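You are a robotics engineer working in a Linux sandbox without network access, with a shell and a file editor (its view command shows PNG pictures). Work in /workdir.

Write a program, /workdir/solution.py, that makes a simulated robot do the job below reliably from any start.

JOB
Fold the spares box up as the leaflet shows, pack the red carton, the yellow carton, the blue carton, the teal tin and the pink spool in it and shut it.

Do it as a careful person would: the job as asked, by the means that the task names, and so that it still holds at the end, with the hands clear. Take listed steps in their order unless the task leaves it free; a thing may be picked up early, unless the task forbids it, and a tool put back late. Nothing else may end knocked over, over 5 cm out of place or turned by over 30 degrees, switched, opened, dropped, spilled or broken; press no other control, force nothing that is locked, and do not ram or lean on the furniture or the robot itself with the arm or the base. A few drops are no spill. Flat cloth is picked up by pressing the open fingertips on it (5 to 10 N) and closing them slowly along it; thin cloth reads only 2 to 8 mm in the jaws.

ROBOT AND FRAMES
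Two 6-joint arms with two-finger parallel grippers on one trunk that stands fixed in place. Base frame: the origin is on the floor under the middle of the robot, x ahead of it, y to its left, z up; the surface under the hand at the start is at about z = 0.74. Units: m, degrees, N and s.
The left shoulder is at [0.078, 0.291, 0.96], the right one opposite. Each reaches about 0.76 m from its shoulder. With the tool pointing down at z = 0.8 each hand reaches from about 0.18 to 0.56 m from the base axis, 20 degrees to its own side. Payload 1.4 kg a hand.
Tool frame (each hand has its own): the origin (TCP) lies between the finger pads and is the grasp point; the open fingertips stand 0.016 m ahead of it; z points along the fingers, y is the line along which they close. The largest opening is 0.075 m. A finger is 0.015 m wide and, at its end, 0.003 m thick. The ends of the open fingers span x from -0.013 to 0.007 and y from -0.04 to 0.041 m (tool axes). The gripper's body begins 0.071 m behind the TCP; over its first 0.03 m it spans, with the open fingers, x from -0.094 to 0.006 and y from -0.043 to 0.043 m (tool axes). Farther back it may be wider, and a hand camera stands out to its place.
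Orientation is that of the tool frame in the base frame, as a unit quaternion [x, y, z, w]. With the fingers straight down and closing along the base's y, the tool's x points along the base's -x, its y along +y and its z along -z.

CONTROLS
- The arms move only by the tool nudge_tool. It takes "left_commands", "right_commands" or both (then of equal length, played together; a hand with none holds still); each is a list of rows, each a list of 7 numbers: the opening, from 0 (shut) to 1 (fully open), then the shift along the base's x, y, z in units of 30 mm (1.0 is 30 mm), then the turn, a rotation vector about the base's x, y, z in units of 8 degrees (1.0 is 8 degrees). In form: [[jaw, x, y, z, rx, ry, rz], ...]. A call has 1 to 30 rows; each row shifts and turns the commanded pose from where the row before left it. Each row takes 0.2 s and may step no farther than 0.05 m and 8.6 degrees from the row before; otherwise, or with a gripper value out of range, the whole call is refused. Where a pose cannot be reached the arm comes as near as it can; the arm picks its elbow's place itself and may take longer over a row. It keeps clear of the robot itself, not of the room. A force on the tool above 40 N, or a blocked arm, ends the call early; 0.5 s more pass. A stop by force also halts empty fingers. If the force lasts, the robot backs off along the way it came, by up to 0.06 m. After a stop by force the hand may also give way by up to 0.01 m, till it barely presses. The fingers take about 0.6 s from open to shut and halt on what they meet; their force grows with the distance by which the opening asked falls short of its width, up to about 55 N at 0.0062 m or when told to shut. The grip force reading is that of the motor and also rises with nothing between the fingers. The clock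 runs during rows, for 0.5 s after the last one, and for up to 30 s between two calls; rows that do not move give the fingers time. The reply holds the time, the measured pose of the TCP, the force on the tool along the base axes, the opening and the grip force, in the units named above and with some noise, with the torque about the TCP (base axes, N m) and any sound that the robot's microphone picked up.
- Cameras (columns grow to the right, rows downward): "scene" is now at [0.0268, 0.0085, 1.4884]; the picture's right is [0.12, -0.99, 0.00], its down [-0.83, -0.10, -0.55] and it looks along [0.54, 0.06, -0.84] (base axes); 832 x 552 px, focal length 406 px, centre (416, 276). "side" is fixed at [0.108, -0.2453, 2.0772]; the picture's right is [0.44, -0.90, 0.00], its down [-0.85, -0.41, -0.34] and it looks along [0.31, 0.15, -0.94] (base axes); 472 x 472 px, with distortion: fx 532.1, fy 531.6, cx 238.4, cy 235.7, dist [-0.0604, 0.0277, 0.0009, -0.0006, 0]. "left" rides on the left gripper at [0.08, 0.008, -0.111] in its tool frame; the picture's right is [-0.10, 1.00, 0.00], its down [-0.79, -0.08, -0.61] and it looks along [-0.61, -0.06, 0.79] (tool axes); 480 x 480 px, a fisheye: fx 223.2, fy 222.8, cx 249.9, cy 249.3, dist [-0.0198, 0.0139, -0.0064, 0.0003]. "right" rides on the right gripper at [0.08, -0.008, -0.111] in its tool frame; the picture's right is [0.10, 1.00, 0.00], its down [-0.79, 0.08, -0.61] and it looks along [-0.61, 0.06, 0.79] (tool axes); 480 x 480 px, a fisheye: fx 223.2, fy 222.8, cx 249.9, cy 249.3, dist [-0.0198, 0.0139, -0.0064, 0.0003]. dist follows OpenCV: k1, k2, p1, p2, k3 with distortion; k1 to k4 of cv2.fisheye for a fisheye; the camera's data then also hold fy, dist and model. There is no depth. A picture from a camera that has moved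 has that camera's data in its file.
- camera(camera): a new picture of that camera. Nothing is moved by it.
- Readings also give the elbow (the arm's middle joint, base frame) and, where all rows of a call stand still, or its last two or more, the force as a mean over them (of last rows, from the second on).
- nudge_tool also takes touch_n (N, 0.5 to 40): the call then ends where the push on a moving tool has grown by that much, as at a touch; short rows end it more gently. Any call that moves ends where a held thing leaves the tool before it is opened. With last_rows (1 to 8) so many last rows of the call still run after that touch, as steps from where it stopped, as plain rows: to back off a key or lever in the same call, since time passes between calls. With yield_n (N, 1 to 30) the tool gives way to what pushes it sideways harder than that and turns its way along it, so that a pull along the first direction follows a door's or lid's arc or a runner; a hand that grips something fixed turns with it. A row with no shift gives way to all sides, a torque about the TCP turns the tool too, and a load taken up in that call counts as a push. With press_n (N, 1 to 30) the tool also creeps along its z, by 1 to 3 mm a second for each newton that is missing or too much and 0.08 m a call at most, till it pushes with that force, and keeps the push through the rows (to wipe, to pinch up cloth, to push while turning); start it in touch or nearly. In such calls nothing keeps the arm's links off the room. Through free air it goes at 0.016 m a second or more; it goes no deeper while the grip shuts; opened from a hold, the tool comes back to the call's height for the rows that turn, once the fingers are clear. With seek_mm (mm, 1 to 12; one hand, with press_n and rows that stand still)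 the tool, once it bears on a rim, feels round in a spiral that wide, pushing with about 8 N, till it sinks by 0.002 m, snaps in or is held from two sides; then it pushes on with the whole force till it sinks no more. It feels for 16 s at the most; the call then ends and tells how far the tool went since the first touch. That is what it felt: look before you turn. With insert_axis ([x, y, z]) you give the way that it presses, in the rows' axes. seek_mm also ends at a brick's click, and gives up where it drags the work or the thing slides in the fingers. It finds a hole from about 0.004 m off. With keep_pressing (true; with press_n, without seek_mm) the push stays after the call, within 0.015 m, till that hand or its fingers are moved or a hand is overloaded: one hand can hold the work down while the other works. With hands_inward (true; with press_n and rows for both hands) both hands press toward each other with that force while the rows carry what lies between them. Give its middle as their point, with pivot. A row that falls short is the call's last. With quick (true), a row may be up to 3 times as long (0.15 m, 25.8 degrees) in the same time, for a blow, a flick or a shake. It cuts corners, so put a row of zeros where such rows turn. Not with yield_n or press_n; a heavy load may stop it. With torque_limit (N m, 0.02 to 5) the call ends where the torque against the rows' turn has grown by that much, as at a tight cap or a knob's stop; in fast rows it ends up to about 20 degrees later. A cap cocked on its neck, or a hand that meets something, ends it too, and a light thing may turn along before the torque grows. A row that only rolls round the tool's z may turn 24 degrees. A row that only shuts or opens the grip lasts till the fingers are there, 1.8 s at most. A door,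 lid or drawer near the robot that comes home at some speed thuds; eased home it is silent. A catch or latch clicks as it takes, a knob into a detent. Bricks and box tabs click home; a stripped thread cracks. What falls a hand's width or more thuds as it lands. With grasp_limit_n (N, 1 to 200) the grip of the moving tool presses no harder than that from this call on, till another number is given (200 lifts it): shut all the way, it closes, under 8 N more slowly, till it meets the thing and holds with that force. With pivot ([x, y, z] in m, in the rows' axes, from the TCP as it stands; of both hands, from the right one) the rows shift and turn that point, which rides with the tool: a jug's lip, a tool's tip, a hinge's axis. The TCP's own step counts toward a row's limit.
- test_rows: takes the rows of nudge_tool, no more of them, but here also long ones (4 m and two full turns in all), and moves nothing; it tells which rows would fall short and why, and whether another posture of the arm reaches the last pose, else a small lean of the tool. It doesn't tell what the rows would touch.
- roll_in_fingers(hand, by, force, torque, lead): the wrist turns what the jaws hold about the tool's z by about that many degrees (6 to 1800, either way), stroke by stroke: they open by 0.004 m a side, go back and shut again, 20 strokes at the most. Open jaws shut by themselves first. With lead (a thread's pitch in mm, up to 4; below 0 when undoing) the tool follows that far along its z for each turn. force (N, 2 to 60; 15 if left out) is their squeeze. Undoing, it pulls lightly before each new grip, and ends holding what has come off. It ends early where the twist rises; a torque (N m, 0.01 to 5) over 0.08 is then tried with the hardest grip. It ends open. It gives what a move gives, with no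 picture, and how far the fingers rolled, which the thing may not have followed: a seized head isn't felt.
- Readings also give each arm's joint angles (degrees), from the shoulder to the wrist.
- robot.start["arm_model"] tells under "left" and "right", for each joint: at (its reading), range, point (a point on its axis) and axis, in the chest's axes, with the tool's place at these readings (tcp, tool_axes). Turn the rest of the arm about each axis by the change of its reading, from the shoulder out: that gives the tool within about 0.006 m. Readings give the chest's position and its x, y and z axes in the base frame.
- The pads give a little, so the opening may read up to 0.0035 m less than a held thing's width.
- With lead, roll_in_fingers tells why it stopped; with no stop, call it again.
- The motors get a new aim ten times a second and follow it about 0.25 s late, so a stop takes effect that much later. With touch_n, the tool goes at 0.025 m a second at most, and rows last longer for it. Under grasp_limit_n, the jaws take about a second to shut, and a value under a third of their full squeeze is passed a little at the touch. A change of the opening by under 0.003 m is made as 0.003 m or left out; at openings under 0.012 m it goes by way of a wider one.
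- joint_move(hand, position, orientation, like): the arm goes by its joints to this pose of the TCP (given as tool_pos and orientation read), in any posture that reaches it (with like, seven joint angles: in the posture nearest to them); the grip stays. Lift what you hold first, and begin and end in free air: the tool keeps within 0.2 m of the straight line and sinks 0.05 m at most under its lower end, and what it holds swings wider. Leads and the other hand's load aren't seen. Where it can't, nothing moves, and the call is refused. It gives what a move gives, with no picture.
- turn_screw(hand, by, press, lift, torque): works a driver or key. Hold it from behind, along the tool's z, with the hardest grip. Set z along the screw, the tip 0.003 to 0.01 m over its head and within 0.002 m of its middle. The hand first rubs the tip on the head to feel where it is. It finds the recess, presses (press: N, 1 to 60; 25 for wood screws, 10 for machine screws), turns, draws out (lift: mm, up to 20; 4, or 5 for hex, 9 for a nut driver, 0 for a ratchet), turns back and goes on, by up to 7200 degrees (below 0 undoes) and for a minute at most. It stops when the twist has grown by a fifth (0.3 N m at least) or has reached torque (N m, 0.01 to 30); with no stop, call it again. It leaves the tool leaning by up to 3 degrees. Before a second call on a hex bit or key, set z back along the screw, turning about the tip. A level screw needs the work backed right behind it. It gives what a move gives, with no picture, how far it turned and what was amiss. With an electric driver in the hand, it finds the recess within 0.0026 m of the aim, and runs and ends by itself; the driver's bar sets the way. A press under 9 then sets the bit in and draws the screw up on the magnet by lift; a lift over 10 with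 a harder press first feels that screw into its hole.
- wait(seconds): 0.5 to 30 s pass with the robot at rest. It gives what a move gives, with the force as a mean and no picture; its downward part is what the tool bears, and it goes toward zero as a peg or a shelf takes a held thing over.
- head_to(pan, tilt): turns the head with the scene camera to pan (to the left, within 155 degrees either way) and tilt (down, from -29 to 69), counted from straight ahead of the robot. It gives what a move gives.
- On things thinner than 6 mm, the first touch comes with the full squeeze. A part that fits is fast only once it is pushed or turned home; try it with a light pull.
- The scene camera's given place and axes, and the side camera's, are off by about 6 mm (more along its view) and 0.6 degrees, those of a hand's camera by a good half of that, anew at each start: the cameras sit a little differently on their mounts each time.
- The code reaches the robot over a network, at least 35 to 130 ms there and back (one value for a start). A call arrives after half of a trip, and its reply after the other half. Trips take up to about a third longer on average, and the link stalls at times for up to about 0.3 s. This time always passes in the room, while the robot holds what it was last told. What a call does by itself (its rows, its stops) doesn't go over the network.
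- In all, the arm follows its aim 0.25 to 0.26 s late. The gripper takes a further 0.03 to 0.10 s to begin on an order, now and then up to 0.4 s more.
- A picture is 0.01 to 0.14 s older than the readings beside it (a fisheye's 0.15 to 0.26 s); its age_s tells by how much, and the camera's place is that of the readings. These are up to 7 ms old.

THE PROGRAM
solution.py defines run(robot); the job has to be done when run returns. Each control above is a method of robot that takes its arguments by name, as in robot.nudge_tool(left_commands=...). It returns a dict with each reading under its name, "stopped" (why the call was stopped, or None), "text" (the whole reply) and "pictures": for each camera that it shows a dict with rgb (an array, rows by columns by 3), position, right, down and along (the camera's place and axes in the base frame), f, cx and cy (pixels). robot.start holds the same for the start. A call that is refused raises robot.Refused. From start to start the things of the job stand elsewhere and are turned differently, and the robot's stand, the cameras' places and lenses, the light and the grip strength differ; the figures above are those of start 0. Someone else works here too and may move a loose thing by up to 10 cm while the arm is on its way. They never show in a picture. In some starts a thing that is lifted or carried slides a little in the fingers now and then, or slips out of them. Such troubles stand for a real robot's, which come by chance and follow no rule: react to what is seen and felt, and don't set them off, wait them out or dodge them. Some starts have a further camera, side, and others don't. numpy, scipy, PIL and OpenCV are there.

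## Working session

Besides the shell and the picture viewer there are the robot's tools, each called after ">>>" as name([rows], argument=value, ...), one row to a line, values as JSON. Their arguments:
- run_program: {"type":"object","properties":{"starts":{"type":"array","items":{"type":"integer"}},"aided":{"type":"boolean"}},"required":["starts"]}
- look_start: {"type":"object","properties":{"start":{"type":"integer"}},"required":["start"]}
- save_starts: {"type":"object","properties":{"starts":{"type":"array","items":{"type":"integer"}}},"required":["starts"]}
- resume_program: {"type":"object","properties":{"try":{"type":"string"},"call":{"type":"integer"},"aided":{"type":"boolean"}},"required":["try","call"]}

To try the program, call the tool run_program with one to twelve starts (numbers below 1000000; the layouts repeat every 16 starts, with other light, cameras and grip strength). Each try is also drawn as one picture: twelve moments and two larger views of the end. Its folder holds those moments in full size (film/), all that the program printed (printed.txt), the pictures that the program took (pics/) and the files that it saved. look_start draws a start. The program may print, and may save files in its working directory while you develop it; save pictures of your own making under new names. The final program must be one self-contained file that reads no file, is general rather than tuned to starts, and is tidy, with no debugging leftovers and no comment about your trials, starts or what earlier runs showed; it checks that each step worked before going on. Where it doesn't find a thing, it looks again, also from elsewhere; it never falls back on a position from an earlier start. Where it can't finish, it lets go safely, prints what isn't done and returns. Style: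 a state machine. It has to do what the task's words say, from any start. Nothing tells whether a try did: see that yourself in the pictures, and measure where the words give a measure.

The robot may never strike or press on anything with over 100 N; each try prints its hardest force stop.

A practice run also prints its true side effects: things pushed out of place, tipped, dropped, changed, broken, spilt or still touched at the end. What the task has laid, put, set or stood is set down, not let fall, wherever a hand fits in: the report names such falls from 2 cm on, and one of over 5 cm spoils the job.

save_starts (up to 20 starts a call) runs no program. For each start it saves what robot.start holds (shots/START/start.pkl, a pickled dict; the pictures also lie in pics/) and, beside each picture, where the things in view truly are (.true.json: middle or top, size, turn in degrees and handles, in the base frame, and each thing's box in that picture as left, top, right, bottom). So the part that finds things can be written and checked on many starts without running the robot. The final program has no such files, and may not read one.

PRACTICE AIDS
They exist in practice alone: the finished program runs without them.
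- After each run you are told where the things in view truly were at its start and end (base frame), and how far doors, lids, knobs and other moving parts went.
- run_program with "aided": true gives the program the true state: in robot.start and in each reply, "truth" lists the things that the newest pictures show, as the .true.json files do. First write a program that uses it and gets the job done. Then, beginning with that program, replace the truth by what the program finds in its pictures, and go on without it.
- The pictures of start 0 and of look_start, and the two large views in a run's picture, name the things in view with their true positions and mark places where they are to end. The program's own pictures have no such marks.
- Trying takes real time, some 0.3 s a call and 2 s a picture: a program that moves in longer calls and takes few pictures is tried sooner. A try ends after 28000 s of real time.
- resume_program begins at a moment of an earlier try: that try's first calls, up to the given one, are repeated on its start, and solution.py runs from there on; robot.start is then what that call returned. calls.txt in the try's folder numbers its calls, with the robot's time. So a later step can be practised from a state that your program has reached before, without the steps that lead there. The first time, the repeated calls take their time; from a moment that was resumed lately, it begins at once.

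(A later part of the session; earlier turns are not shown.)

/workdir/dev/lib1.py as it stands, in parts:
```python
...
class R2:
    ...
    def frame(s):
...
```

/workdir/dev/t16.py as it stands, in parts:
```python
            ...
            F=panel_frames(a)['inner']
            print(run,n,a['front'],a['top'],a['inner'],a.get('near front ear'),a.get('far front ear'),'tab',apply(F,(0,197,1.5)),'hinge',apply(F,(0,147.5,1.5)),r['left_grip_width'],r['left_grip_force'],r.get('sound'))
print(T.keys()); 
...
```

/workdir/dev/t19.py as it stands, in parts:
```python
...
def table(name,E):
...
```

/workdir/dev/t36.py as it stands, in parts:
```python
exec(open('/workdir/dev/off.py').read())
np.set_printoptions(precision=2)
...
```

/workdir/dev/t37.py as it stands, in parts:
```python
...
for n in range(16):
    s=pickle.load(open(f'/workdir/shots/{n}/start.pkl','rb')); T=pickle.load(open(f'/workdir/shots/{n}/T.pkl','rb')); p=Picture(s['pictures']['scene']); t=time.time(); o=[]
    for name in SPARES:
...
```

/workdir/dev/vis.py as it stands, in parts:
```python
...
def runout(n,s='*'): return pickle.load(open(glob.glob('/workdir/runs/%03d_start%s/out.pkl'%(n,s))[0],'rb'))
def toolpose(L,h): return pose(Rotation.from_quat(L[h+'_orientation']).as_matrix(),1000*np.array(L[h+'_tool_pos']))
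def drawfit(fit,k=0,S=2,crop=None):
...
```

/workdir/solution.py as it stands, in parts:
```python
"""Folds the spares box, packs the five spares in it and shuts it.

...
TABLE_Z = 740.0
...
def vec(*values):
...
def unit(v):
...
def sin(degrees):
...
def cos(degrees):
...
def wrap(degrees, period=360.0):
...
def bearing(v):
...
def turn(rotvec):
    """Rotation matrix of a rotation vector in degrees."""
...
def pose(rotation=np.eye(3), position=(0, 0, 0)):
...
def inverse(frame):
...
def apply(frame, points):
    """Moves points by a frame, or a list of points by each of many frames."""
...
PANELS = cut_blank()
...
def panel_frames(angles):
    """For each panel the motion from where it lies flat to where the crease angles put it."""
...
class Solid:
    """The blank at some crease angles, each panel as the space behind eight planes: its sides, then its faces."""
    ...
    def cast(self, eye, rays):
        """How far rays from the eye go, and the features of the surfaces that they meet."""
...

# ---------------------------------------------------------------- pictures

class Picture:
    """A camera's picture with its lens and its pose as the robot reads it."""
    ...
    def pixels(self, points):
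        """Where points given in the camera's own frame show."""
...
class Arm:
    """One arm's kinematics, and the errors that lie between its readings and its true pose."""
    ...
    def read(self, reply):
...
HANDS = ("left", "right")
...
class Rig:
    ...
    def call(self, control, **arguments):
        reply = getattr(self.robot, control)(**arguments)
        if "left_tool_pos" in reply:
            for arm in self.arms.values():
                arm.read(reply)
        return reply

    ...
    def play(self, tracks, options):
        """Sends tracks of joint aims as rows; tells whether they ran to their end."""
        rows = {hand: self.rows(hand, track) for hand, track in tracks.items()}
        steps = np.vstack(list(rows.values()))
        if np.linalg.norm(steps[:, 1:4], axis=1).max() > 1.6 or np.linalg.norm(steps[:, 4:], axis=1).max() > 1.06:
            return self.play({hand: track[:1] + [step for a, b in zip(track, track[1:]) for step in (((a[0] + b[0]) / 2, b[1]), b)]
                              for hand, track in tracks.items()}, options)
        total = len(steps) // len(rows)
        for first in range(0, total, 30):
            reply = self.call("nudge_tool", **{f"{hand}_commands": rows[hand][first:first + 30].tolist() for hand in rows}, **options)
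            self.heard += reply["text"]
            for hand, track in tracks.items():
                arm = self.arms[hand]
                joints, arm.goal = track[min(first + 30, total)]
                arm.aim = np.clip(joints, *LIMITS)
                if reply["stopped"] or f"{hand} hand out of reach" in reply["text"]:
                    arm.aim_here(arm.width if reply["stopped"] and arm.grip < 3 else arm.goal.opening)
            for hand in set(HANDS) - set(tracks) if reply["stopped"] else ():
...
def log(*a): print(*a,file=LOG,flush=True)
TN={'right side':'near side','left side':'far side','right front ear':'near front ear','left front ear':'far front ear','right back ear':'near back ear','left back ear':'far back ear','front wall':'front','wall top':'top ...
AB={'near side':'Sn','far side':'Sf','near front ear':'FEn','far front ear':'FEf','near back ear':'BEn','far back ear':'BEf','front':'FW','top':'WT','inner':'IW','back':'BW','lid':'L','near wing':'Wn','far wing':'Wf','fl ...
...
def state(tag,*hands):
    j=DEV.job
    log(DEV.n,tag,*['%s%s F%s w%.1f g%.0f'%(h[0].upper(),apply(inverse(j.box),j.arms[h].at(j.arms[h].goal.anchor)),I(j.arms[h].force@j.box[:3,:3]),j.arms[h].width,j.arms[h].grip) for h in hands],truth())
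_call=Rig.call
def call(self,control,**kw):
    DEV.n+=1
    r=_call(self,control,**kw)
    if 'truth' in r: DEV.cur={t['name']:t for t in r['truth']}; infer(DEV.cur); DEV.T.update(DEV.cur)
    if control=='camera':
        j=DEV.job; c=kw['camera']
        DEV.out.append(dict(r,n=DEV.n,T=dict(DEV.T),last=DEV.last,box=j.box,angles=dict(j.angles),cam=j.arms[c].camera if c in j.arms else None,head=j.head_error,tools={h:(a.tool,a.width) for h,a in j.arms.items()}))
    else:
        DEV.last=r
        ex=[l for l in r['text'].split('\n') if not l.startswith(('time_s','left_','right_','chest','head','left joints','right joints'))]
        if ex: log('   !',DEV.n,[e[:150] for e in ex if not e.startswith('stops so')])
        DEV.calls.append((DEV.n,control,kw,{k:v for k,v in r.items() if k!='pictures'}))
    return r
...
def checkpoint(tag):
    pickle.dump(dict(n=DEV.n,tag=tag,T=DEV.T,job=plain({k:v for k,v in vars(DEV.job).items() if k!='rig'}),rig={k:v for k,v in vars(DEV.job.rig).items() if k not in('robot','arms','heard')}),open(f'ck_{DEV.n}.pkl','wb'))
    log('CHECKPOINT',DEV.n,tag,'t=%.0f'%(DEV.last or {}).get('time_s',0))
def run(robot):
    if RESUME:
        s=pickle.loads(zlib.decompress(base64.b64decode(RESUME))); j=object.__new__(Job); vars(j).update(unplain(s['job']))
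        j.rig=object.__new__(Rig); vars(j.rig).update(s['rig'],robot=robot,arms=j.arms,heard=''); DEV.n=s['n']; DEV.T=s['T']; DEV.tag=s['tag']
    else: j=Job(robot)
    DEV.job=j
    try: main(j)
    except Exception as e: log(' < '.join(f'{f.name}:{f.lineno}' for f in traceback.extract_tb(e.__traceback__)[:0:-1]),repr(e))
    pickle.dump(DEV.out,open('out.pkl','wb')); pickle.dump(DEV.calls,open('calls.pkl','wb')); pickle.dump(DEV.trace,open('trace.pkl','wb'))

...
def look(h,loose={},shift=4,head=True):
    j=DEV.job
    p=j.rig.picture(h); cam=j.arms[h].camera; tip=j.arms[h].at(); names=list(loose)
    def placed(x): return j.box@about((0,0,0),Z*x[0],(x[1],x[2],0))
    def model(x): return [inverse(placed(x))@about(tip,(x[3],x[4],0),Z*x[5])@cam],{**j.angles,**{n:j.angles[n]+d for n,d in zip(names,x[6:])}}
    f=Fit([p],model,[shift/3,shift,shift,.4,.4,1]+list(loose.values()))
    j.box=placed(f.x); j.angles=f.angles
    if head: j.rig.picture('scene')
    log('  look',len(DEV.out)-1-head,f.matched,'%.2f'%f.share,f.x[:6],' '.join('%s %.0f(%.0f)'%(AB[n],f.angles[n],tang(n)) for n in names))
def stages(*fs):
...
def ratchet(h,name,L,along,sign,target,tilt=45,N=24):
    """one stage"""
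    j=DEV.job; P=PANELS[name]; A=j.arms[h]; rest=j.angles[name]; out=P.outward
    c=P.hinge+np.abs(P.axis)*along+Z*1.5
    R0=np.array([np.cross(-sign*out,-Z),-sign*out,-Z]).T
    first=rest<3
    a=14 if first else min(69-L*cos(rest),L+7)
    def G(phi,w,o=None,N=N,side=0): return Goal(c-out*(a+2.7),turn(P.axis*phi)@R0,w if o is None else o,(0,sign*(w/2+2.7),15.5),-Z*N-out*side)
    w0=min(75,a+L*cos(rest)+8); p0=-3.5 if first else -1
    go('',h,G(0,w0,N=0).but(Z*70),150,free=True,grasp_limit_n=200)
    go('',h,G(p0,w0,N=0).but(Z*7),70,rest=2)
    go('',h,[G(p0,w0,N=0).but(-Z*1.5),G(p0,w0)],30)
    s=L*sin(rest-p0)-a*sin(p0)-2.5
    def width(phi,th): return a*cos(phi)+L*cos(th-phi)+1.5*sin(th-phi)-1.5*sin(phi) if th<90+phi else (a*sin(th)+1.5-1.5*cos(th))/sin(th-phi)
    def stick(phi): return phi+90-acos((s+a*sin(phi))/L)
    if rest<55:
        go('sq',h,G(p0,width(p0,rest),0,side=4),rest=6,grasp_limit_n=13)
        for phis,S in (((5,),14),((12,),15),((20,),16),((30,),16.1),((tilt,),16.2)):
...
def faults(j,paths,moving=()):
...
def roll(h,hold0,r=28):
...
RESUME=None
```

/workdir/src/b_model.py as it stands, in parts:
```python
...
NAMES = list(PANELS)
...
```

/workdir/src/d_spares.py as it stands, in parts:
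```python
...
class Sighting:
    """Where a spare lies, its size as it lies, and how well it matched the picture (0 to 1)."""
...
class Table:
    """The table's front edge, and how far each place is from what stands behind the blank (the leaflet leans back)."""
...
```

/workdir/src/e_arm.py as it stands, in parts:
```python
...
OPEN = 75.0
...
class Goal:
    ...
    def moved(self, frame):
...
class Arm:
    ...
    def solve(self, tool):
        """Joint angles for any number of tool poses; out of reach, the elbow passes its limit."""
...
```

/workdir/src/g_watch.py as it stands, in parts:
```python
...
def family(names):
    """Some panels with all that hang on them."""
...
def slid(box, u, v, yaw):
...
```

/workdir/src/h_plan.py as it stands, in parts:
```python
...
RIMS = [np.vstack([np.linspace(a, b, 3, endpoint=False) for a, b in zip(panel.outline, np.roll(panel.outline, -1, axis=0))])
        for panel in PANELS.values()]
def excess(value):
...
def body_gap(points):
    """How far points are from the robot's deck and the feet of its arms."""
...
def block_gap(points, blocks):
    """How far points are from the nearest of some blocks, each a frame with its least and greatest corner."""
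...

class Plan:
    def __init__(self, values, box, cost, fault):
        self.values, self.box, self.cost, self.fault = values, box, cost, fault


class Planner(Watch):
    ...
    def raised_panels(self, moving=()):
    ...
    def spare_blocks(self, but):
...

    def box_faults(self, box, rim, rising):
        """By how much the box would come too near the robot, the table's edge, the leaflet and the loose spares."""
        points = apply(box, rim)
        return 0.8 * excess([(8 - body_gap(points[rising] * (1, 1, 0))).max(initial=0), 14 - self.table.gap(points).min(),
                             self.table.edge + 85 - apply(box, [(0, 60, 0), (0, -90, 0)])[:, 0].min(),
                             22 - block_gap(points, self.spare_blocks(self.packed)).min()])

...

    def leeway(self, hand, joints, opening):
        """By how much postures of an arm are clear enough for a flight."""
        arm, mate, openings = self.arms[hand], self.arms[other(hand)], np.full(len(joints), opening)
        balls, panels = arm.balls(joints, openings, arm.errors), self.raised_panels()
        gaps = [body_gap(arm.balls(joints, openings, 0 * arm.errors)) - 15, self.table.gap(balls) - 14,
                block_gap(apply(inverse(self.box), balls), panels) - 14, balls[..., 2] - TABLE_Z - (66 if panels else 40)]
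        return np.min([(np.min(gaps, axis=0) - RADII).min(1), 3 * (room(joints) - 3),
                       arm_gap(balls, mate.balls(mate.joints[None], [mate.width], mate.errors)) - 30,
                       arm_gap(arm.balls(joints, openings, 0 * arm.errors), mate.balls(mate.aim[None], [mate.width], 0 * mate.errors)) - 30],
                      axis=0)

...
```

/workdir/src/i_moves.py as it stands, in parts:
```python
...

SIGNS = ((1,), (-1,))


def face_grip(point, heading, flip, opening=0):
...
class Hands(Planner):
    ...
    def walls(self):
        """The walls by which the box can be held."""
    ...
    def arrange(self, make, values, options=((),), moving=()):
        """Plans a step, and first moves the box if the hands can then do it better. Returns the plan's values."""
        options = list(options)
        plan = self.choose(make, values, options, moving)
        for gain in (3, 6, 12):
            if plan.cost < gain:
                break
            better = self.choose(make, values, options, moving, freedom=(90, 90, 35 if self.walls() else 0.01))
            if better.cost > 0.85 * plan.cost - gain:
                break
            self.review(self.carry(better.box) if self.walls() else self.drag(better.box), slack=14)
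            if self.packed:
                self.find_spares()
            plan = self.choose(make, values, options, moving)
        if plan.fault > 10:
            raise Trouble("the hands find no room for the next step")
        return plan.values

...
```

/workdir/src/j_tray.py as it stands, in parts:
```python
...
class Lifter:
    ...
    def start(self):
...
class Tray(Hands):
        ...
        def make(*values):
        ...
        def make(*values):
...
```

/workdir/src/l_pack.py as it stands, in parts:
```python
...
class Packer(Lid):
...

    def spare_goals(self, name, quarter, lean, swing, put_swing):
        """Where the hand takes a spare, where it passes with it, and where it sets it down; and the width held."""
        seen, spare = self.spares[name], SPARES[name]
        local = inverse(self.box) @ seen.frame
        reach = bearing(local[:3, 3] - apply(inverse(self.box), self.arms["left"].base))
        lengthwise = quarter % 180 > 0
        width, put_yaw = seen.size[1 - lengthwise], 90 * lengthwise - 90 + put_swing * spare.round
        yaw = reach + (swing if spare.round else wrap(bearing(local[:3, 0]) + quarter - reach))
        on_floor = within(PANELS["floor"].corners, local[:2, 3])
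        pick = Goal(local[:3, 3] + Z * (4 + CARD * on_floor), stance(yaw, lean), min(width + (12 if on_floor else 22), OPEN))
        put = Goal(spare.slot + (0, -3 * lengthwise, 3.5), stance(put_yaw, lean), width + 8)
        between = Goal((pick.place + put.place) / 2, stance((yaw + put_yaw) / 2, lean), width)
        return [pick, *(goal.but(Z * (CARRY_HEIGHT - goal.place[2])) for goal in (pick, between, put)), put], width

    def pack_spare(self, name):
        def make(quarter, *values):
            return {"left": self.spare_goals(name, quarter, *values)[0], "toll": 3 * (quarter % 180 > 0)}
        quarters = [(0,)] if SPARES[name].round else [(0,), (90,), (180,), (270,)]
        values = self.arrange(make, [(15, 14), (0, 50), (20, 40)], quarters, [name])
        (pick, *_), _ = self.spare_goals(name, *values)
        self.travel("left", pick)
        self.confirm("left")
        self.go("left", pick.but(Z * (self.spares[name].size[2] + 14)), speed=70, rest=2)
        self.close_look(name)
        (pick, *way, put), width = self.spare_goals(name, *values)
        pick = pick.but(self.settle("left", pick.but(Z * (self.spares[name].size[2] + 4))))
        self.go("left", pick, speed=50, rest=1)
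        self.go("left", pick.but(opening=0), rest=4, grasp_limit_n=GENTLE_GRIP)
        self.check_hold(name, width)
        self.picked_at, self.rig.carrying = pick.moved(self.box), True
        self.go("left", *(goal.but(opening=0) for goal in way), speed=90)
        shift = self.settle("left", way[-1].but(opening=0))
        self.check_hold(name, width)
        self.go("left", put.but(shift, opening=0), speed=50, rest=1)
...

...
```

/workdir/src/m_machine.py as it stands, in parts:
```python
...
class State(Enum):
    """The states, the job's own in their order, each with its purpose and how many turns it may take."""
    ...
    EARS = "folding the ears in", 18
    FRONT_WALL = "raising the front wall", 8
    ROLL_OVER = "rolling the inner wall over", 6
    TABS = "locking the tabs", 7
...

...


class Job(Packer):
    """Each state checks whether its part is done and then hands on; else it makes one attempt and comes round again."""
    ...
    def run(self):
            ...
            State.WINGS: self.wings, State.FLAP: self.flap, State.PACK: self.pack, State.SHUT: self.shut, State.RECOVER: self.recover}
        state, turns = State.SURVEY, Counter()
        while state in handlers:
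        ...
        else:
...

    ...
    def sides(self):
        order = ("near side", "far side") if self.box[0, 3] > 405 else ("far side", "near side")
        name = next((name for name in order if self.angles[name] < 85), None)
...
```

```bash
cd /workdir && ls runs/069_start11/pics | head -20 | tr '\n' ' '; grep -c camera runs/069_start11/calls.txt; mkdir -p old && mv dev/harness.py dev/off.py mk.py dev/t[0-9]*.py dev/lib?.py old/ 
sed -i 's/state, turns = State.SURVEY, Counter()/state, turns = self.stage, Counter()/' src/m_machine.py
cat > dev/harness.py <<'EOF'

# ================= development harness
import pickle, base64, zlib, traceback, sys, time
np.set_printoptions(precision=1,suppress=True,linewidth=200)
LOG=open('log.txt','w')
def log(*a): print(*a,file=LOG,flush=True)
TN={'right side':'near side','left side':'far side','right front ear':'near front ear','left front ear':'far front ear','right back ear':'near back ear','left back ear':'far back ear','front wall':'front','wall top':'top','inner wall':'inner','back wall':'back','lid':'lid','right lid wing':'near wing','left lid wing':'far wing','lid flap':'flap'}
AB={'near side':'Sn','far side':'Sf','near front ear':'FEn','far front ear':'FEf','near back ear':'BEn','far back ear':'BEf','front':'FW','top':'WT','inner':'IW','back':'BW','lid':'L','near wing':'Wn','far wing':'Wf','flap':'Fl'}
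class DEV:
    n=0; T={}; cur={}; job=None; t=0; looks=[]; npic=0; said={}; calls=[]
class Halt(BaseException): pass
def I(v): return '['+' '.join(x if isinstance(x,str) else '%d'%round(x) for x in v)+']'
def tangles(T=None): return {TN[k[11:]]:t['now'] for k,t in (DEV.T if T is None else T).items() if 'now' in t}
def tbox():
    b=DEV.T['spares box']; return pose(turn(Z*(b['yaw']+180)),1000*np.array(b['centre'])-Z*1.5)
def truth(all=False):
    if 'spares box' not in DEV.T: return ''
    d={AB[n]:'%.0f'%a for n,a in tangles().items()}; b=DEV.T['spares box']
    d['box']=I([*tbox()[:2,3],wrap(b['yaw']+180)])+(' tilt%d'%b['tilt'] if b['tilt'] else '')
    s=' '.join(f'{k}={v}' for k,v in d.items() if v not in('0','-0') and (all or DEV.said.get(k)!=v)); DEV.said=d; return s
def infer(c):
    b=c.get('spares box') or DEV.T.get('spares box'); p='spares box '
    if not b or b['tilt']>1: return
    B=inverse(pose(turn(Z*(b['yaw']+180)),1000*np.array(b['centre'])))
    obs=[(apply(B,1000*np.array(c[p+n][k]))[1:],L) for n,k,L in (('lid flap','pivot',172),('lid','centre',86),('left lid wing','centre',89),('right lid wing','centre',89)) if p+n in c and ('wing' not in n or abs(c[p+n]['now'])<2)]
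    if not obs or (p+'lid' in c and p+'back wall' in c): return
    def f(x): return np.r_[np.concatenate([o-vec(-91.5-49.5*cos(x[0])-L*cos(x.sum()),49.5*sin(x[0])+L*sin(x.sum())) for o,L in obs]),[10*(v-c[p+n]['now']) for v,n in zip(x,('back wall','lid')) if p+n in c]]
    for v,n in zip(least_squares(f,[50,40]).x,('back wall','lid')):
        if obs[0][0][1]>30: c.setdefault(p+n,dict(now=v,guess=True))
def patch(cls):
    def deco(f):
        old=getattr(cls,f.__name__); setattr(cls,f.__name__,lambda self,*a,**k:f(self,lambda *b,**c:old(self,*b,**c),*a,**k))
    return deco
@patch(Rig)
def call(self,old,control,**kw):
    DEV.n+=1; r=old(control,**kw); DEV.t=r.get('time_s',DEV.t)
    if 'truth' in r: DEV.cur={t['name']:t for t in r['truth']}; infer(DEV.cur); DEV.T.update(DEV.cur)
    if control=='camera': DEV.npic+=1
    else:
        ex=[l[:170] for l in r['text'].split('\n') if l and not l.startswith(('time_s','left_','right_','chest','head','left joints','right joints','stops so'))]
        if ex: log('!',DEV.n,ex)
        DEV.calls.append((DEV.n,control,kw,{k:v for k,v in r.items() if k not in('pictures','truth')}))
    return r
@patch(Rig)
def picture(self,old,camera):
    p=old(camera); p.index=DEV.npic-1; return p
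@patch(Hands)
def go(self,old,hand,*goals,**k):
    f=sys._getframe(2)
    try: old(hand,*goals,**k)
    finally:
        a=self.arms[hand]; log('   ',DEV.n,f'{f.f_code.co_name}+{f.f_lineno-f.f_code.co_firstlineno}',hand[0].upper()+I(goals[-1].place),'off'+I(self.off(hand,goals[-1])),'F'+I(a.force@self.box[:3,:3]),'w%.1f g%.0f'%(a.width,a.grip),truth())
@patch(Watch)
def fit(self,old,views,*a,**k):
    DEV.fit=old(views,*a,**k); DEV.fits+=1
    if DEV.fits==1: DEV.views=[(p.index,c) for p,c in views]
    return DEV.fit
@patch(Watch)
def look(self,old,hand_views=(),guesses=({},),slack=5):
    before,ang,t=self.box,dict(self.angles),time.process_time(); DEV.fits=0; DEV.fit=None
    try: old(hand_views,guesses,slack)
    finally:
        if DEV.fit:
            ta=tangles(); d=inverse(before)@self.box; e=''
            if DEV.T: e=inverse(tbox())@self.box; e='err'+I([*(self.box-tbox())[:2,3],bearing(e[:3,0])])
            DEV.looks.append(dict(n=DEV.n,views=DEV.views,box=before,angles=ang,guesses=list(guesses),slack=slack,T=dict(DEV.T),cur=tangles(DEV.cur),after=self.box))
            log('#' if len(guesses)>1 else '   ',DEV.n,'look',len(DEV.looks)-1,DEV.fit.matched,'%.2f'%DEV.fit.share,'d'+I([*d[:2,3],bearing(d[:3,0])]),e,' '.join('%s %.0f(%.0f)'%(AB[n],self.angles[n],ta.get(n,np.nan)) for n in guesses[0]),'%.0fs'%(time.process_time()-t))
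@patch(Planner)
def hand_faults(self,old,*a):
    DEV.faults=old(*a); return DEV.faults
_Plan=Plan
class Plan(_Plan):
    def __init__(self,*a):
        super().__init__(*a); self.faults={''.join(map(str,k))[:1]+str(k[1]) if isinstance(k,tuple) else k:round(float(v.max())) for k,v in DEV.faults.items() if v.max()>1.5}
@patch(Planner)
def choose(self,old,make,*a,**k):
    t=time.process_time(); p=old(make,*a,**k)
    log('  plan',make.__qualname__.split('.')[1],'free'*bool(k.get('freedom')),'%.1f/%.0f'%(p.cost,p.fault),I(p.values),'at',I([*p.box[:2,3],bearing(p.box[:3,0])]),p.faults or '','%.0fs'%(time.process_time()-t)); return p
@patch(Hands)
def calibrate(self,old,hand,seed):
    ok=old(hand,seed); log('#',DEV.n,'cal',hand,ok,DEV.cal,self.arms[hand].errors); return ok
@patch(Arm)
def calibrate(self,old,views,marks):
    r=old(views,marks); DEV.cal=len(views),round(r,2); return r
_find_spare=find_spare
def find_spare(name,picture,*a):
    s=_find_spare(name,picture,*a); j=DEV.job; t=DEV.T.get(name); e=''
    if s and t:
        l=inverse(j.box)@s.frame; e='err'+I([*(l[:3,3]-apply(inverse(tbox()),1000*np.array(t['centre'])))[:2],0 if SPARES[name].round else wrap(bearing(l[:3,0])-t['yaw']+bearing(tbox()[:3,0]),180)])
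    log('    spare',picture.index,'hand'*picture.fisheye,name,s and (I(apply(inverse(j.box),s.frame[:3,3])[:2])+' %.2f h%d'%(s.match,s.size[2])),e); return s
def plain(o):
    if isinstance(o,State): return ('#state',o.name)
    if isinstance(o,(Goal,Arm,Table,Sighting)): return ('#obj',type(o).__name__,plain(vars(o)))
    if type(o) is dict: return {k:plain(v) for k,v in o.items()}
    if isinstance(o,np.ndarray) and o.size>9999: return ('#big',np.int16(o[::2,::2]*8))
    return o
def unplain(o):
    if isinstance(o,tuple) and o and isinstance(o[0],str):
        if o[0]=='#state': return State[o[1]]
        if o[0]=='#big': return ndimage.map_coordinates(o[1]/8,np.indices(Table.SIZE)/2,order=1,mode='nearest')
        if o[0]=='#obj': x=object.__new__(globals()[o[1]]); vars(x).update(unplain(o[2])); return x
    if type(o) is dict: return {k:unplain(v) for k,v in o.items()}
    return o
def checkpoint(j):
    pickle.dump(dict(n=DEV.n,T=DEV.T,job=plain({k:v for k,v in vars(j).items() if k!='rig'}),rig={k:v for k,v in vars(j.rig).items() if k not in('robot','arms')}),open(f'ck_{DEV.n}.pkl','wb'))
def restore(s,robot):
    j=object.__new__(Job); vars(j).update(unplain(s['job'])); j.rig=object.__new__(Rig); vars(j.rig).update(s['rig'],robot=robot,arms=j.arms); DEV.n=s['n']; DEV.T=s['T']; DEV.job=j; return j
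def wrap_state(name):
    old=getattr(Job,name)
    def new(self):
        if name!='recover' and DEV.n!=getattr(DEV,'ck',-1): checkpoint(self); DEV.ck=DEV.n
        log('@',DEV.n,name,'t=%.0f'%DEV.t)
        if name==STOP: raise Halt
        try: return old(self)
        except Trouble as e:
            log('# TROUBLE',e,'<'.join(f.name for f in traceback.extract_tb(e.__traceback__)[:1:-1] if f.name!='<lambda>')); raise
    setattr(Job,name,new)
for name in 'survey calibrate_arms sides ears front_wall inner_wall tabs lid wings flap pack shut recover'.split(): wrap_state(name)
def run(robot):
    j=DEV.job=restore(pickle.loads(zlib.decompress(base64.b64decode(RESUME))),robot) if RESUME else Job(robot)
    try: j.run()
    except Halt: pass
    except Exception as e: log('# CRASH',' < '.join(f'{f.name}:{f.lineno}' for f in traceback.extract_tb(e.__traceback__)[:0:-1]),repr(e))
    log('# END',DEV.n,'t=%.0f'%DEV.t,'cpu %.0f'%time.process_time(),j.stage.name,truth(True))
    pickle.dump(DEV.looks,open('looks.pkl','wb')); pickle.dump(DEV.calls,open('calls.pkl','wb'))
EOF
cat > mk.py <<'EOF'
#!/usr/bin/env python3
# mk.py final | mk.py [stop=HANDLER] [RUNPREFIX CALL]  -> solution.py
import sys,glob,base64,zlib
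a=sys.argv[1:]
s=''.join(open(f).read() for f in sorted(glob.glob('/workdir/src/*.py')))
if a!=['final']:
    stop=a.pop(0)[5:] if a and a[0].startswith('stop=') else None
    r=base64.b64encode(zlib.compress(open(glob.glob(f'/workdir/runs/{int(a[0]):03d}*/ck_{a[1]}.pkl' if a[0].isdigit() else f'/workdir/runs/{a[0]}/ck_{a[1]}.pkl')[0],'rb').read())).decode() if a else None
    s+=open('/workdir/dev/harness.py').read()+f'\nSTOP={stop!r}\nRESUME={r!r}\n'
open('/workdir/solution.py','w').write(s); compile(s,'s','exec')
EOF
chmod +x mk.py
cat > dev/off.py <<'EOF'
# offline: load src + harness
import os,glob,pickle,time,json
os.environ['OMP_NUM_THREADS']=os.environ['OPENBLAS_NUM_THREADS']='1'
os.makedirs('/tmp/off',exist_ok=True); os.chdir('/tmp/off')
for f in sorted(glob.glob('/workdir/src/*.py'))+['/workdir/dev/harness.py']: exec(compile(open(f).read(),f,'exec'))
STOP=None
def log(*a): print(*a)
def rundir(run,s='*'): return glob.glob(f'/workdir/runs/{run:03d}_start{s}')[0]
def load(d,n): return restore(pickle.load(open(f'{d}/ck_{n}.pkl','rb')),None)
def pic(d,i):
    fs=sorted((f for f in glob.glob(d+'/pics/*.png') if not os.path.basename(f).startswith('000')),key=lambda f:int(os.path.basename(f).split('_')[0]))
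    p=Picture({**json.load(open(fs[i][:-3]+'json')),'rgb':cv2.imread(fs[i])[...,::-1]}); p.index=i; return p
def grid(ims,n):
    ims=[cv2.resize(i,ims[0].shape[1::-1]) for i in ims]; ims+=[ims[0]*0]*(-len(ims)%n)
    cv2.imwrite('/tmp/a.png',np.vstack([np.hstack(ims[i:i+n]) for i in range(0,len(ims),n)]))
def overlay(p,cam,angles,S=1.6,color=(0,255,0)):
    """cam: pose in box frame"""
    im=cv2.resize(p.rgb,None,fx=S,fy=S,interpolation=cv2.INTER_CUBIC); im=(255*(im/255.)**0.8).astype(np.uint8); v=inverse(cam)
    if angles is not None:
        fr=panel_frames(angles); eye=cam[:3,3]
        pts=np.vstack([apply(fr[n],np.linspace(a,b,int(np.linalg.norm(a-b)/8)+2)) for n,P in PANELS.items() for a,b in zip(P.outline,np.roll(P.outline,-1,0))])
        pts=pts[Solid(angles).cast(eye,unit(pts-eye))[0]>np.linalg.norm(pts-eye,axis=1)-9]
        for q in ((p.pixels(apply(v,pts))+.5)*S-.5): cv2.circle(im,tuple((q*16).astype(int).tolist()),12,color,-1,cv2.LINE_AA,4)
    if p.fisheye: return np.ascontiguousarray(im[::-1,::-1,::-1][int(110*S):])
    c=(p.pixels(apply(v,vec(0,-60,40)))*S).astype(int); im=np.pad(im,((900,900),(900,900),(0,0))); h,w=int(135*S),int(175*S)
    return cv2.resize(np.ascontiguousarray(im[c[1]+900-h:c[1]+900+h,c[0]+900-w:c[0]+900+w,::-1]),(int(480*S),int(480*S)-int(110*S)))
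EOF
cat > dev/fake.py <<'EOF'
# kinematic dry run of the planning: fake.py LAYOUT...
exec(open('/workdir/dev/off.py').read())
class Fake:
    class Refused(Exception): pass
    def __init__(s,n):
        s.start=pickle.load(open(f'/workdir/shots/{n}/start.pkl','rb')); s.T=pickle.load(open(f'/workdir/shots/{n}/T.pkl','rb'))
        s.r={k:v for k,v in s.start.items() if k!='pictures'}; s.r.update(text='',stopped=None); s.r.pop('truth',0)
    def nudge_tool(s,**k):
        for h in HANDS:
            for row in k.get(h+'_commands',[]):
                s.r[h+'_tool_pos']=np.array(s.r[h+'_tool_pos'])+.03*np.array(row[1:4])
                s.r[h+'_orientation']=(Rotation.from_rotvec(8*np.array(row[4:]),degrees=True)*Rotation.from_quat(s.r[h+'_orientation'])).as_quat()
                s.r[h+'_grip_width']=row[0]*.075+.007*(11<k.get('grasp_limit_n',0)<15); s.r[h+'_grip_force']=10; s.r['time_s']+=.2
        s.r['time_s']+=.7; return dict(s.r)
def fr(t): return pose(turn(Z*(t['yaw']+180)),(*1000*np.array(t['centre'][:2]),TABLE_Z))
def ffb(j):
    T=j.rig.robot.T; j.box=fr(T['spares box']); t=j.table=object.__new__(Table); t.edge=j.box[0,3]-220
    t.distance=j.box[0,3]+200-(100+4.*np.indices(Table.SIZE)[0]); y=-800+4.*np.indices(Table.SIZE)[1]; e=excess(abs(y-j.box[1,3])-210)
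    t.distance=np.where(e>0,np.hypot(excess(t.distance),e),t.distance)
    j.spares={n:Sighting(fr(T[n]),s.size) for n,s in SPARES.items()}
Job.find_flat_box=ffb
def fsp(j):
    for n in j.packed: j.spares[n]=Sighting(slid(j.box,*SPARES[n].slot[:2],90),SPARES[n].size)
Job.find_spares=fsp; Job.view=Job.close_look=Job.check_hold=lambda *a:None
Job.look=lambda j,v=(),g=({},),s=0:j.angles.update(g[0])
def fcal(j,h,s): j.arms[h].errors=RND.normal(0,.6,18)*Arm.ERROR_SPREAD; return True
Job.calibrate=fcal
_pt=Job.press_tabs
def pt(j): _pt(j); j.rig.clicks=2
Job.press_tabs=pt
def checkpoint(j): pass
def rec(j): raise Halt
Job.recover=rec
@patch(Planner)
def route(self,old,hand,goal):
    t=time.process_time(); r=old(hand,goal); t=time.process_time()-t
    if t>1: log('  slow route %.1f'%t,sys._getframe(3).f_code.co_name,sys._getframe(4).f_code.co_name)
    return r
for n in map(int,sys.argv[1:]):
    RND=np.random.default_rng(n); LOG=open(f'/tmp/off/fake{n}.txt','w'); DEV.n=0; t0=time.process_time()
    def log(*a): print(*a,file=LOG,flush=True)
    j=DEV.job=Job(Fake(n))
    try: j.run()
    except Halt: pass
    print(n,I(fr(j.rig.robot.T['spares box'])[:2,3]),j.stage.name,'calls',DEV.n,'t=%.0f cpu %.0f'%(DEV.t,time.process_time()-t0),flush=True)
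EOF
timeout 550 python3 dev/fake.py 11; grep -v '^    ' /tmp/off/fake11.txt | cut -c1-170
```

```text
614_scene.json 614_scene.png 621_left.json 621_left.png 623_left.json 623_left.png 626_left.json 626_left.png 631_left.json 631_left.png 632_scene.json 632_scene.png 140
The box is folded, packed and shut.
11 [439 -161] SHUT calls 423 t=1267 cpu 73
@ 0 survey t=0
@ 1 calibrate_arms t=8
@ 1 calibrate_arms t=8
@ 1 calibrate_arms t=8
@ 1 sides t=8
  plan pinch  4.8/3 [-1 0 0] at [439 -161 1]  0s
  plan pinch free 0.0/0 [-1 0 0] at [439 -165 1]  0s
  plan drag  0.0/0 [0 -30 0 0] at [439 -161 1]  0s
  plan pinch  0.0/0 [-1 0 0] at [439 -165 1]  0s
  plan sweep_side  0.8/0 [-1 3 14 -8 11 11 -65 30] at [439 -165 1]  1s
@ 38 sides t=117
  plan pinch  8.0/2 [-1 20 -7] at [439 -165 1] {'rover': 2} 0s
  plan pinch free 0.0/0 [-1 0 0] at [418 -159 -1]  0s
  plan carry  0.0/0 [right near side -1 0 8] at [439 -165 1]  0s
  plan pinch  0.0/0 [-1 0 0] at [418 -160 -2]  0s
  plan sweep_side  3.6/0 [1 12 7 21 9 25 -4 33] at [418 -160 -2]  1s
  plan sweep_side free 1.7/1 [1 -3 16 6 19 8 -36 29] at [365 -159 -14]  1s
@ 75 sides t=236
@ 75 ears t=236
  plan fold_ear  155.2/11 [1 70 12 0 120 -45 15] at [418 -160 -2] {'rover': 8, 'rjoints': 11} 1s
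  plan fold_ear free 0.2/0 [1 163 4 -1 120 -46 19] at [404 -178 -20]  2s
  plan carry  0.0/0 [right near side -1 0 8] at [418 -160 -2]  1s
  plan fold_ear  0.1/0 [1 163 3 0 120 -46 19] at [405 -178 -20]  1s
@ 96 ears t=307
  plan fold_ear  48.5/8 [-1 70 -15 0 120 -45 15] at [405 -178 -20] {'rjoints': 3, 'rbody': 8} 1s
  plan fold_ear free 0.5/0 [1 163 -4 5 121 -44 14] at [411 -225 4]  2s
  plan carry  0.0/0 [right near side -1 0 8] at [405 -178 -20]  1s
  plan fold_ear  0.2/0 [1 163 -4 2 121 -46 17] at [410 -225 3]  1s
@ 118 ears t=380
  plan fold_ear  415.0/28 [1 70 -5 -67 191 -58 38] at [410 -225 3] {'rjoints': 28} 1s
  plan fold_ear free 2.4/0 [-1 163 -6 -68 169 -77 29] at [474 -330 32]  2s
  plan carry  0.0/0 [right near side 1 0 8] at [410 -225 3]  1s
  plan fold_ear  1.0/0 [-1 163 -7 -64 169 -78 29] at [473 -330 32]  2s
@ 139 ears t=454
  plan fold_ear  18.9/2 [1 70 28 60 160 -54 30] at [473 -330 32] {'rjoints': 2} 1s
  plan fold_ear free 4.2/0 [-1 163 16 58 184 -30 0] at [430 -188 16]  2s
  plan carry  0.0/0 [right near side 1 0 8] at [473 -330 32]  1s
  plan fold_ear  1.7/1 [-1 163 16 65 173 -64 26] at [428 -189 17]  1s
@ 162 ears t=527
@ 162 front_wall t=527
  plan pinch  3.8/2 [-1 -16 -5] at [428 -189 17] {'rthings': 2} 0s
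  plan pinch free 3.7/2 [-1 -15 -5] at [429 -180 17] {'rthings': 2} 0s
  plan lift_front  0.2/0 [1 1 18 0 -2 -38 53 30] at [428 -189 17]  1s
@ 195 front_wall t=618
@ 195 inner_wall t=618
  plan roll_over  1.2/0 [1 -1 4 14 -5 -58 42 34] at [428 -189 17]  1s
@ 210 inner_wall t=671
@ 210 tabs t=671
  plan seat_tabs  0.0/0 [right 0 8] at [428 -189 17]  0s
  plan press_tabs  0.0/0 [right 90 8] at [428 -189 17]  0s
@ 227 tabs t=718
@ 227 lid t=718
  plan raise_lid  194.9/3 [1 54 33 12 37] at [428 -189 17] {'rover': 3} 1s
  plan raise_lid free 1.3/0 [-1 50 -1 36 -4] at [465 -206 -27]  2s
  plan carry  0.0/0 [right near side -1 0 8] at [428 -189 17]  1s
  plan raise_lid  0.2/0 [1 55 20 36 -3] at [463 -207 -27]  1s
@ 247 lid t=784
@ 247 wings t=784
  plan bend  681.6/24 [near side -1 1 29 -8 -5 57] at [463 -207 -27] {'rjoints': 24, 'rnod': 13} 1s
  plan bend free 0.6/0 [near side 1 1 20 8 26 11] at [483 -145 -55]  3s
  plan carry  0.0/0 [right near side -1 0 8] at [463 -207 -27]  2s
  plan bend  1.5/2 [near side 1 1 20 8 25 10] at [481 -146 -55]  1s
@ 270 wings t=855
  plan bend  285.2/21 [near side 1 -1 20 8 11 10] at [481 -146 -55] {'rover': 4, 'rjoints': 7, 'rbody': 21} 1s
  plan bend free 135.4/15 [near side -1 -1 19 20 3 23] at [488 -135 -84] {'rbody': 15} 3s
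  plan carry  0.0/0 [right near side -1 0 8] at [481 -146 -55]  2s
  plan bend  0.2/0 [near side -1 -1 16 19 25 10] at [486 -138 -85]  1s
@ 293 wings t=926
@ 293 flap t=926
  plan bend  565.9/16 [front 1 1 -59 -29 -32] at [486 -138 -85] {'lover': 13, 'ljoints': 16, 'rover': 7, 'rjoints': 11, 'rnod': 14, 'rbody': 12} 2s
  plan bend free 292.9/13 [near side 1 -1 71 12 29] at [474 -132 -53] {'lover': 2, 'lthings': 2, 'rover': 6, 'rjoints': 10, 'rnod': 13, 'rbody': 11, 'rthings': 2, 'a0': 2
  plan carry  0.0/0 [right near side -1 0 8] at [486 -138 -85]  1s
  plan bend  150.1/12 [front -1 -1 7 33 30] at [473 -131 -53] {'rjoints': 10, 'rnod': 12, 'rbody': 6} 2s
  plan bend free 0.4/0 [near side -1 1 24 -1 20] at [457 -163 -32]  5s
  plan carry  0.0/0 [right near side -1 0 8] at [473 -131 -53]  1s
  plan bend  0.1/0 [near side -1 1 24 -1 20] at [457 -164 -32]  2s
@ 324 flap t=1021
@ 324 pack t=1021
  plan pack_spare  498.0/29 [270 29 0 20] at [457 -164 -32] {'ljoints': 5, 'lbody': 29, 'lthings': 4} 0s
  plan pack_spare free 0.4/0 [180 17 5 24] at [417 -103 -25]  1s
  plan carry  0.0/0 [right near side -1 0 8] at [457 -164 -32]  1s
  plan pack_spare  0.0/0 [180 18 0 20] at [417 -104 -25]  0s
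@ 343 pack t=1076
  plan pack_spare  4.0/3 [0 8 0 20] at [417 -104 -25] {'lthings': 3} 0s
  plan pack_spare free 4.0/3 [180 8 0 20] at [418 -104 -25] {'lthings': 3} 1s
@ 356 pack t=1111
  plan pack_spare  9.2/3 [270 26 0 20] at [417 -104 -25] {'lthings': 3} 0s
  plan pack_spare free 6.9/2 [270 12 0 20] at [379 -67 -17] {'lthings': 2} 1s
@ 369 pack t=1142
  plan pack_spare  0.0/0 [0 15 0 20] at [417 -104 -25]  0s
@ 382 pack t=1173
  plan pack_spare  0.6/0 [0 28 0 39] at [417 -104 -25]  0s
@ 396 pack t=1207
@ 396 shut t=1207
  plan shut_lid  0.0/0 [5 32 20 15 35] at [417 -104 -25]  0s
@ 423 shut t=1267
```

```bash
cd /workdir && python3 - <<'EOF'
p='/workdir/src/h_plan.py'; s=open(p).read()
a=s.index('    def box_faults('); b=s.index('    def leeway(')
s=s[:a]+'''    def box_faults(self, box, rim, rising, margin):
        """By how much the box would come too near the robot, the table's edge, the leaflet and the loose spares."""
        points = apply(box, rim)
        gaps = vec(body_gap(points[rising] * (1, 1, 0)).min(initial=99), self.table.gap(points).min() - 6,
                   apply(box, [(0, 60, 0), (0, -90, 0)])[:, 0].min() - self.table.edge - 78,
                   block_gap(points, self.spare_blocks(self.packed)).min() - 12)
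        return 0.8 * excess(margin - gaps)

    def choose(self, make, values, options=((),), moving=(), freedom=(), also_at=()):
        """The best plan for make(*option, *values), which gives the hands' goals in the box frame.

        Each value is given as (usual, leeway), and so are the box's x, y and yaw in freedom if it may be moved.
        """
        home, count = self.box, len(values)
        usual, leeway = np.array([*values, *freedom], float).T
        panels, frames = self.raised_panels(moving), panel_frames(self.angles)
        spares = self.spare_blocks([*moving, *self.packed] if freedom or also_at else moving)
        rim = np.vstack([apply(frames[name], points) for name, points in zip(NAMES, RIMS)])
        rising = (rim[:, 2] > 12) | np.repeat([name in family(moving) for name in NAMES], [len(points) for points in RIMS])

        def residuals(x, option):
            chosen = usual + leeway * x
            self.box = slid(pose(position=Z * TABLE_Z), *chosen[count:]) if freedom else home
            paths = make(*option, *chosen[:count])
            faults = [fault for box in (self.box, *also_at) for fault in self.hand_faults(paths, box, panels, spares).values()]
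            faults += [self.box_faults(self.box, rim, rising, 10 * bool(freedom))] * (not also_at)
            return np.concatenate([x, x ** 3 / 4, [paths.get("toll", 0)], *faults])

        def size(start):
            return np.linalg.norm(residuals(*start))
        places = list(product((0, -0.6, 0.6), (0, -0.8, 0.8), (0, -0.6, 0.6, -1.2, 1.2))) if freedom else [()]
        starts = [min(((np.r_[np.zeros(count), place], option) for place in places), key=size) for option in options]
        plans = []
        for x, option in sorted(starts, key=size)[:5]:
            x = descend(lambda x: residuals(x, option), x)
            misfit = residuals(x, option)
            plans.append(Plan((*option, *(usual + leeway * x)[:count]), self.box, misfit @ misfit / 2, misfit[2 * len(x) + 1:].max()))
        self.box = home
        return min(plans, key=lambda plan: plan.cost)

'''+s[b:]
s=s.replace('''class Plan:''','''def descend(residuals, x):
    """Damped Gauss-Newton steps toward the least sum of squares."""
    misfit = residuals(x)
    for _ in range(20):
        slopes = np.array([(residuals(x + step) - misfit) / 0.01 for step in 0.01 * np.eye(len(x))])
        tries = [x] + [x - share * np.linalg.solve(slopes @ slopes.T + damping * np.eye(len(x)), slopes @ misfit)
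                       for damping, share in ((0.1, 1), (1, 0.5), (10, 1), (10, 0.3), (300, 1))]
        before = misfit @ misfit
        x, misfit = min(((each, residuals(each)) for each in tries), key=lambda pair: pair[1] @ pair[1])
        if misfit @ misfit > 0.99 * before - 0.03:
            break
    return x


class Plan:''')
open(p,'w').write(s)
p='/workdir/src/i_moves.py'; s=open(p).read()
s=s.replace('''            better = self.choose(make, values, options, moving, freedom=(90, 90, 35 if self.walls() else 0.01))
''','''            (x, y), yaw = (self.box[:2, 3] + WORK_SPOT) / 2, bearing(self.box[:3, 0])
            better = self.choose(make, values, options, moving, [(x, 80), (y, 80), (yaw / 2, 30) if self.walls() else (yaw, 0.01)])
''').replace('''SIGNS = ((1,), (-1,))
''','''SIGNS = ((1,), (-1,))
WORK_SPOT = vec(410, -160)  # where both hands reach the box best
''')
open(p,'w').write(s)
p='/workdir/src/l_pack.py'; s=open(p).read()
s=s.replace("lean, swing, put_swing):","lean, play, swing, put_swing):").replace("min(width + (12 if on_floor else 22), OPEN)","min(width + play, OPEN)").replace("[(15, 14), (0, 50), (20, 40)]","[(15, 14), (20, 5), (0, 50), (20, 40)]")
open(p,'w').write(s)
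EOF
(timeout 570 python3 dev/fake.py 11 0 7 14 12 5 1 2 &  timeout 570 python3 dev/fake.py 3 4 6 8 9 10 13 15; wait) 2>&1 | grep -v "^The box"
```

```text
3 [398 -147] SHUT calls 417 t=1252 cpu 56
11 [439 -161] SHUT calls 412 t=1230 cpu 58
4 [488 -106] SHUT calls 420 t=1271 cpu 58
0 [514 -141] SHUT calls 415 t=1256 cpu 61
Trouble while folding the ears in: the hands find no room for the next step
6 [450 -100] EARS calls 133 t=410 cpu 27
Trouble while folding the wings: the hands find no room for the next step
7 [334 -203] WINGS calls 265 t=813 cpu 45
8 [494 -167] SHUT calls 409 t=1216 cpu 56
Trouble while folding the wings: the hands find no room for the next step
14 [348 -234] WINGS calls 278 t=876 cpu 47
Trouble while raising the sides: the hands find no room for the next step
12 [499 -279] SIDES calls 20 t=65 cpu 4
9 [452 -171] SHUT calls 402 t=1208 cpu 56
5 [452 -274] SHUT calls 411 t=1235 cpu 60
Trouble while packing the spares: the hands find no room for the next step
10 [389 -111] PACK calls 342 t=1044 cpu 54
Trouble while folding the wings: the hands find no room for the next step
1 [468 -151] WINGS calls 264 t=841 cpu 41
13 [452 -198] SHUT calls 425 t=1292 cpu 62
2 [495 -96] SHUT calls 426 t=1275 cpu 66
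15 [413 -247] SHUT calls 409 t=1212 cpu 63
```

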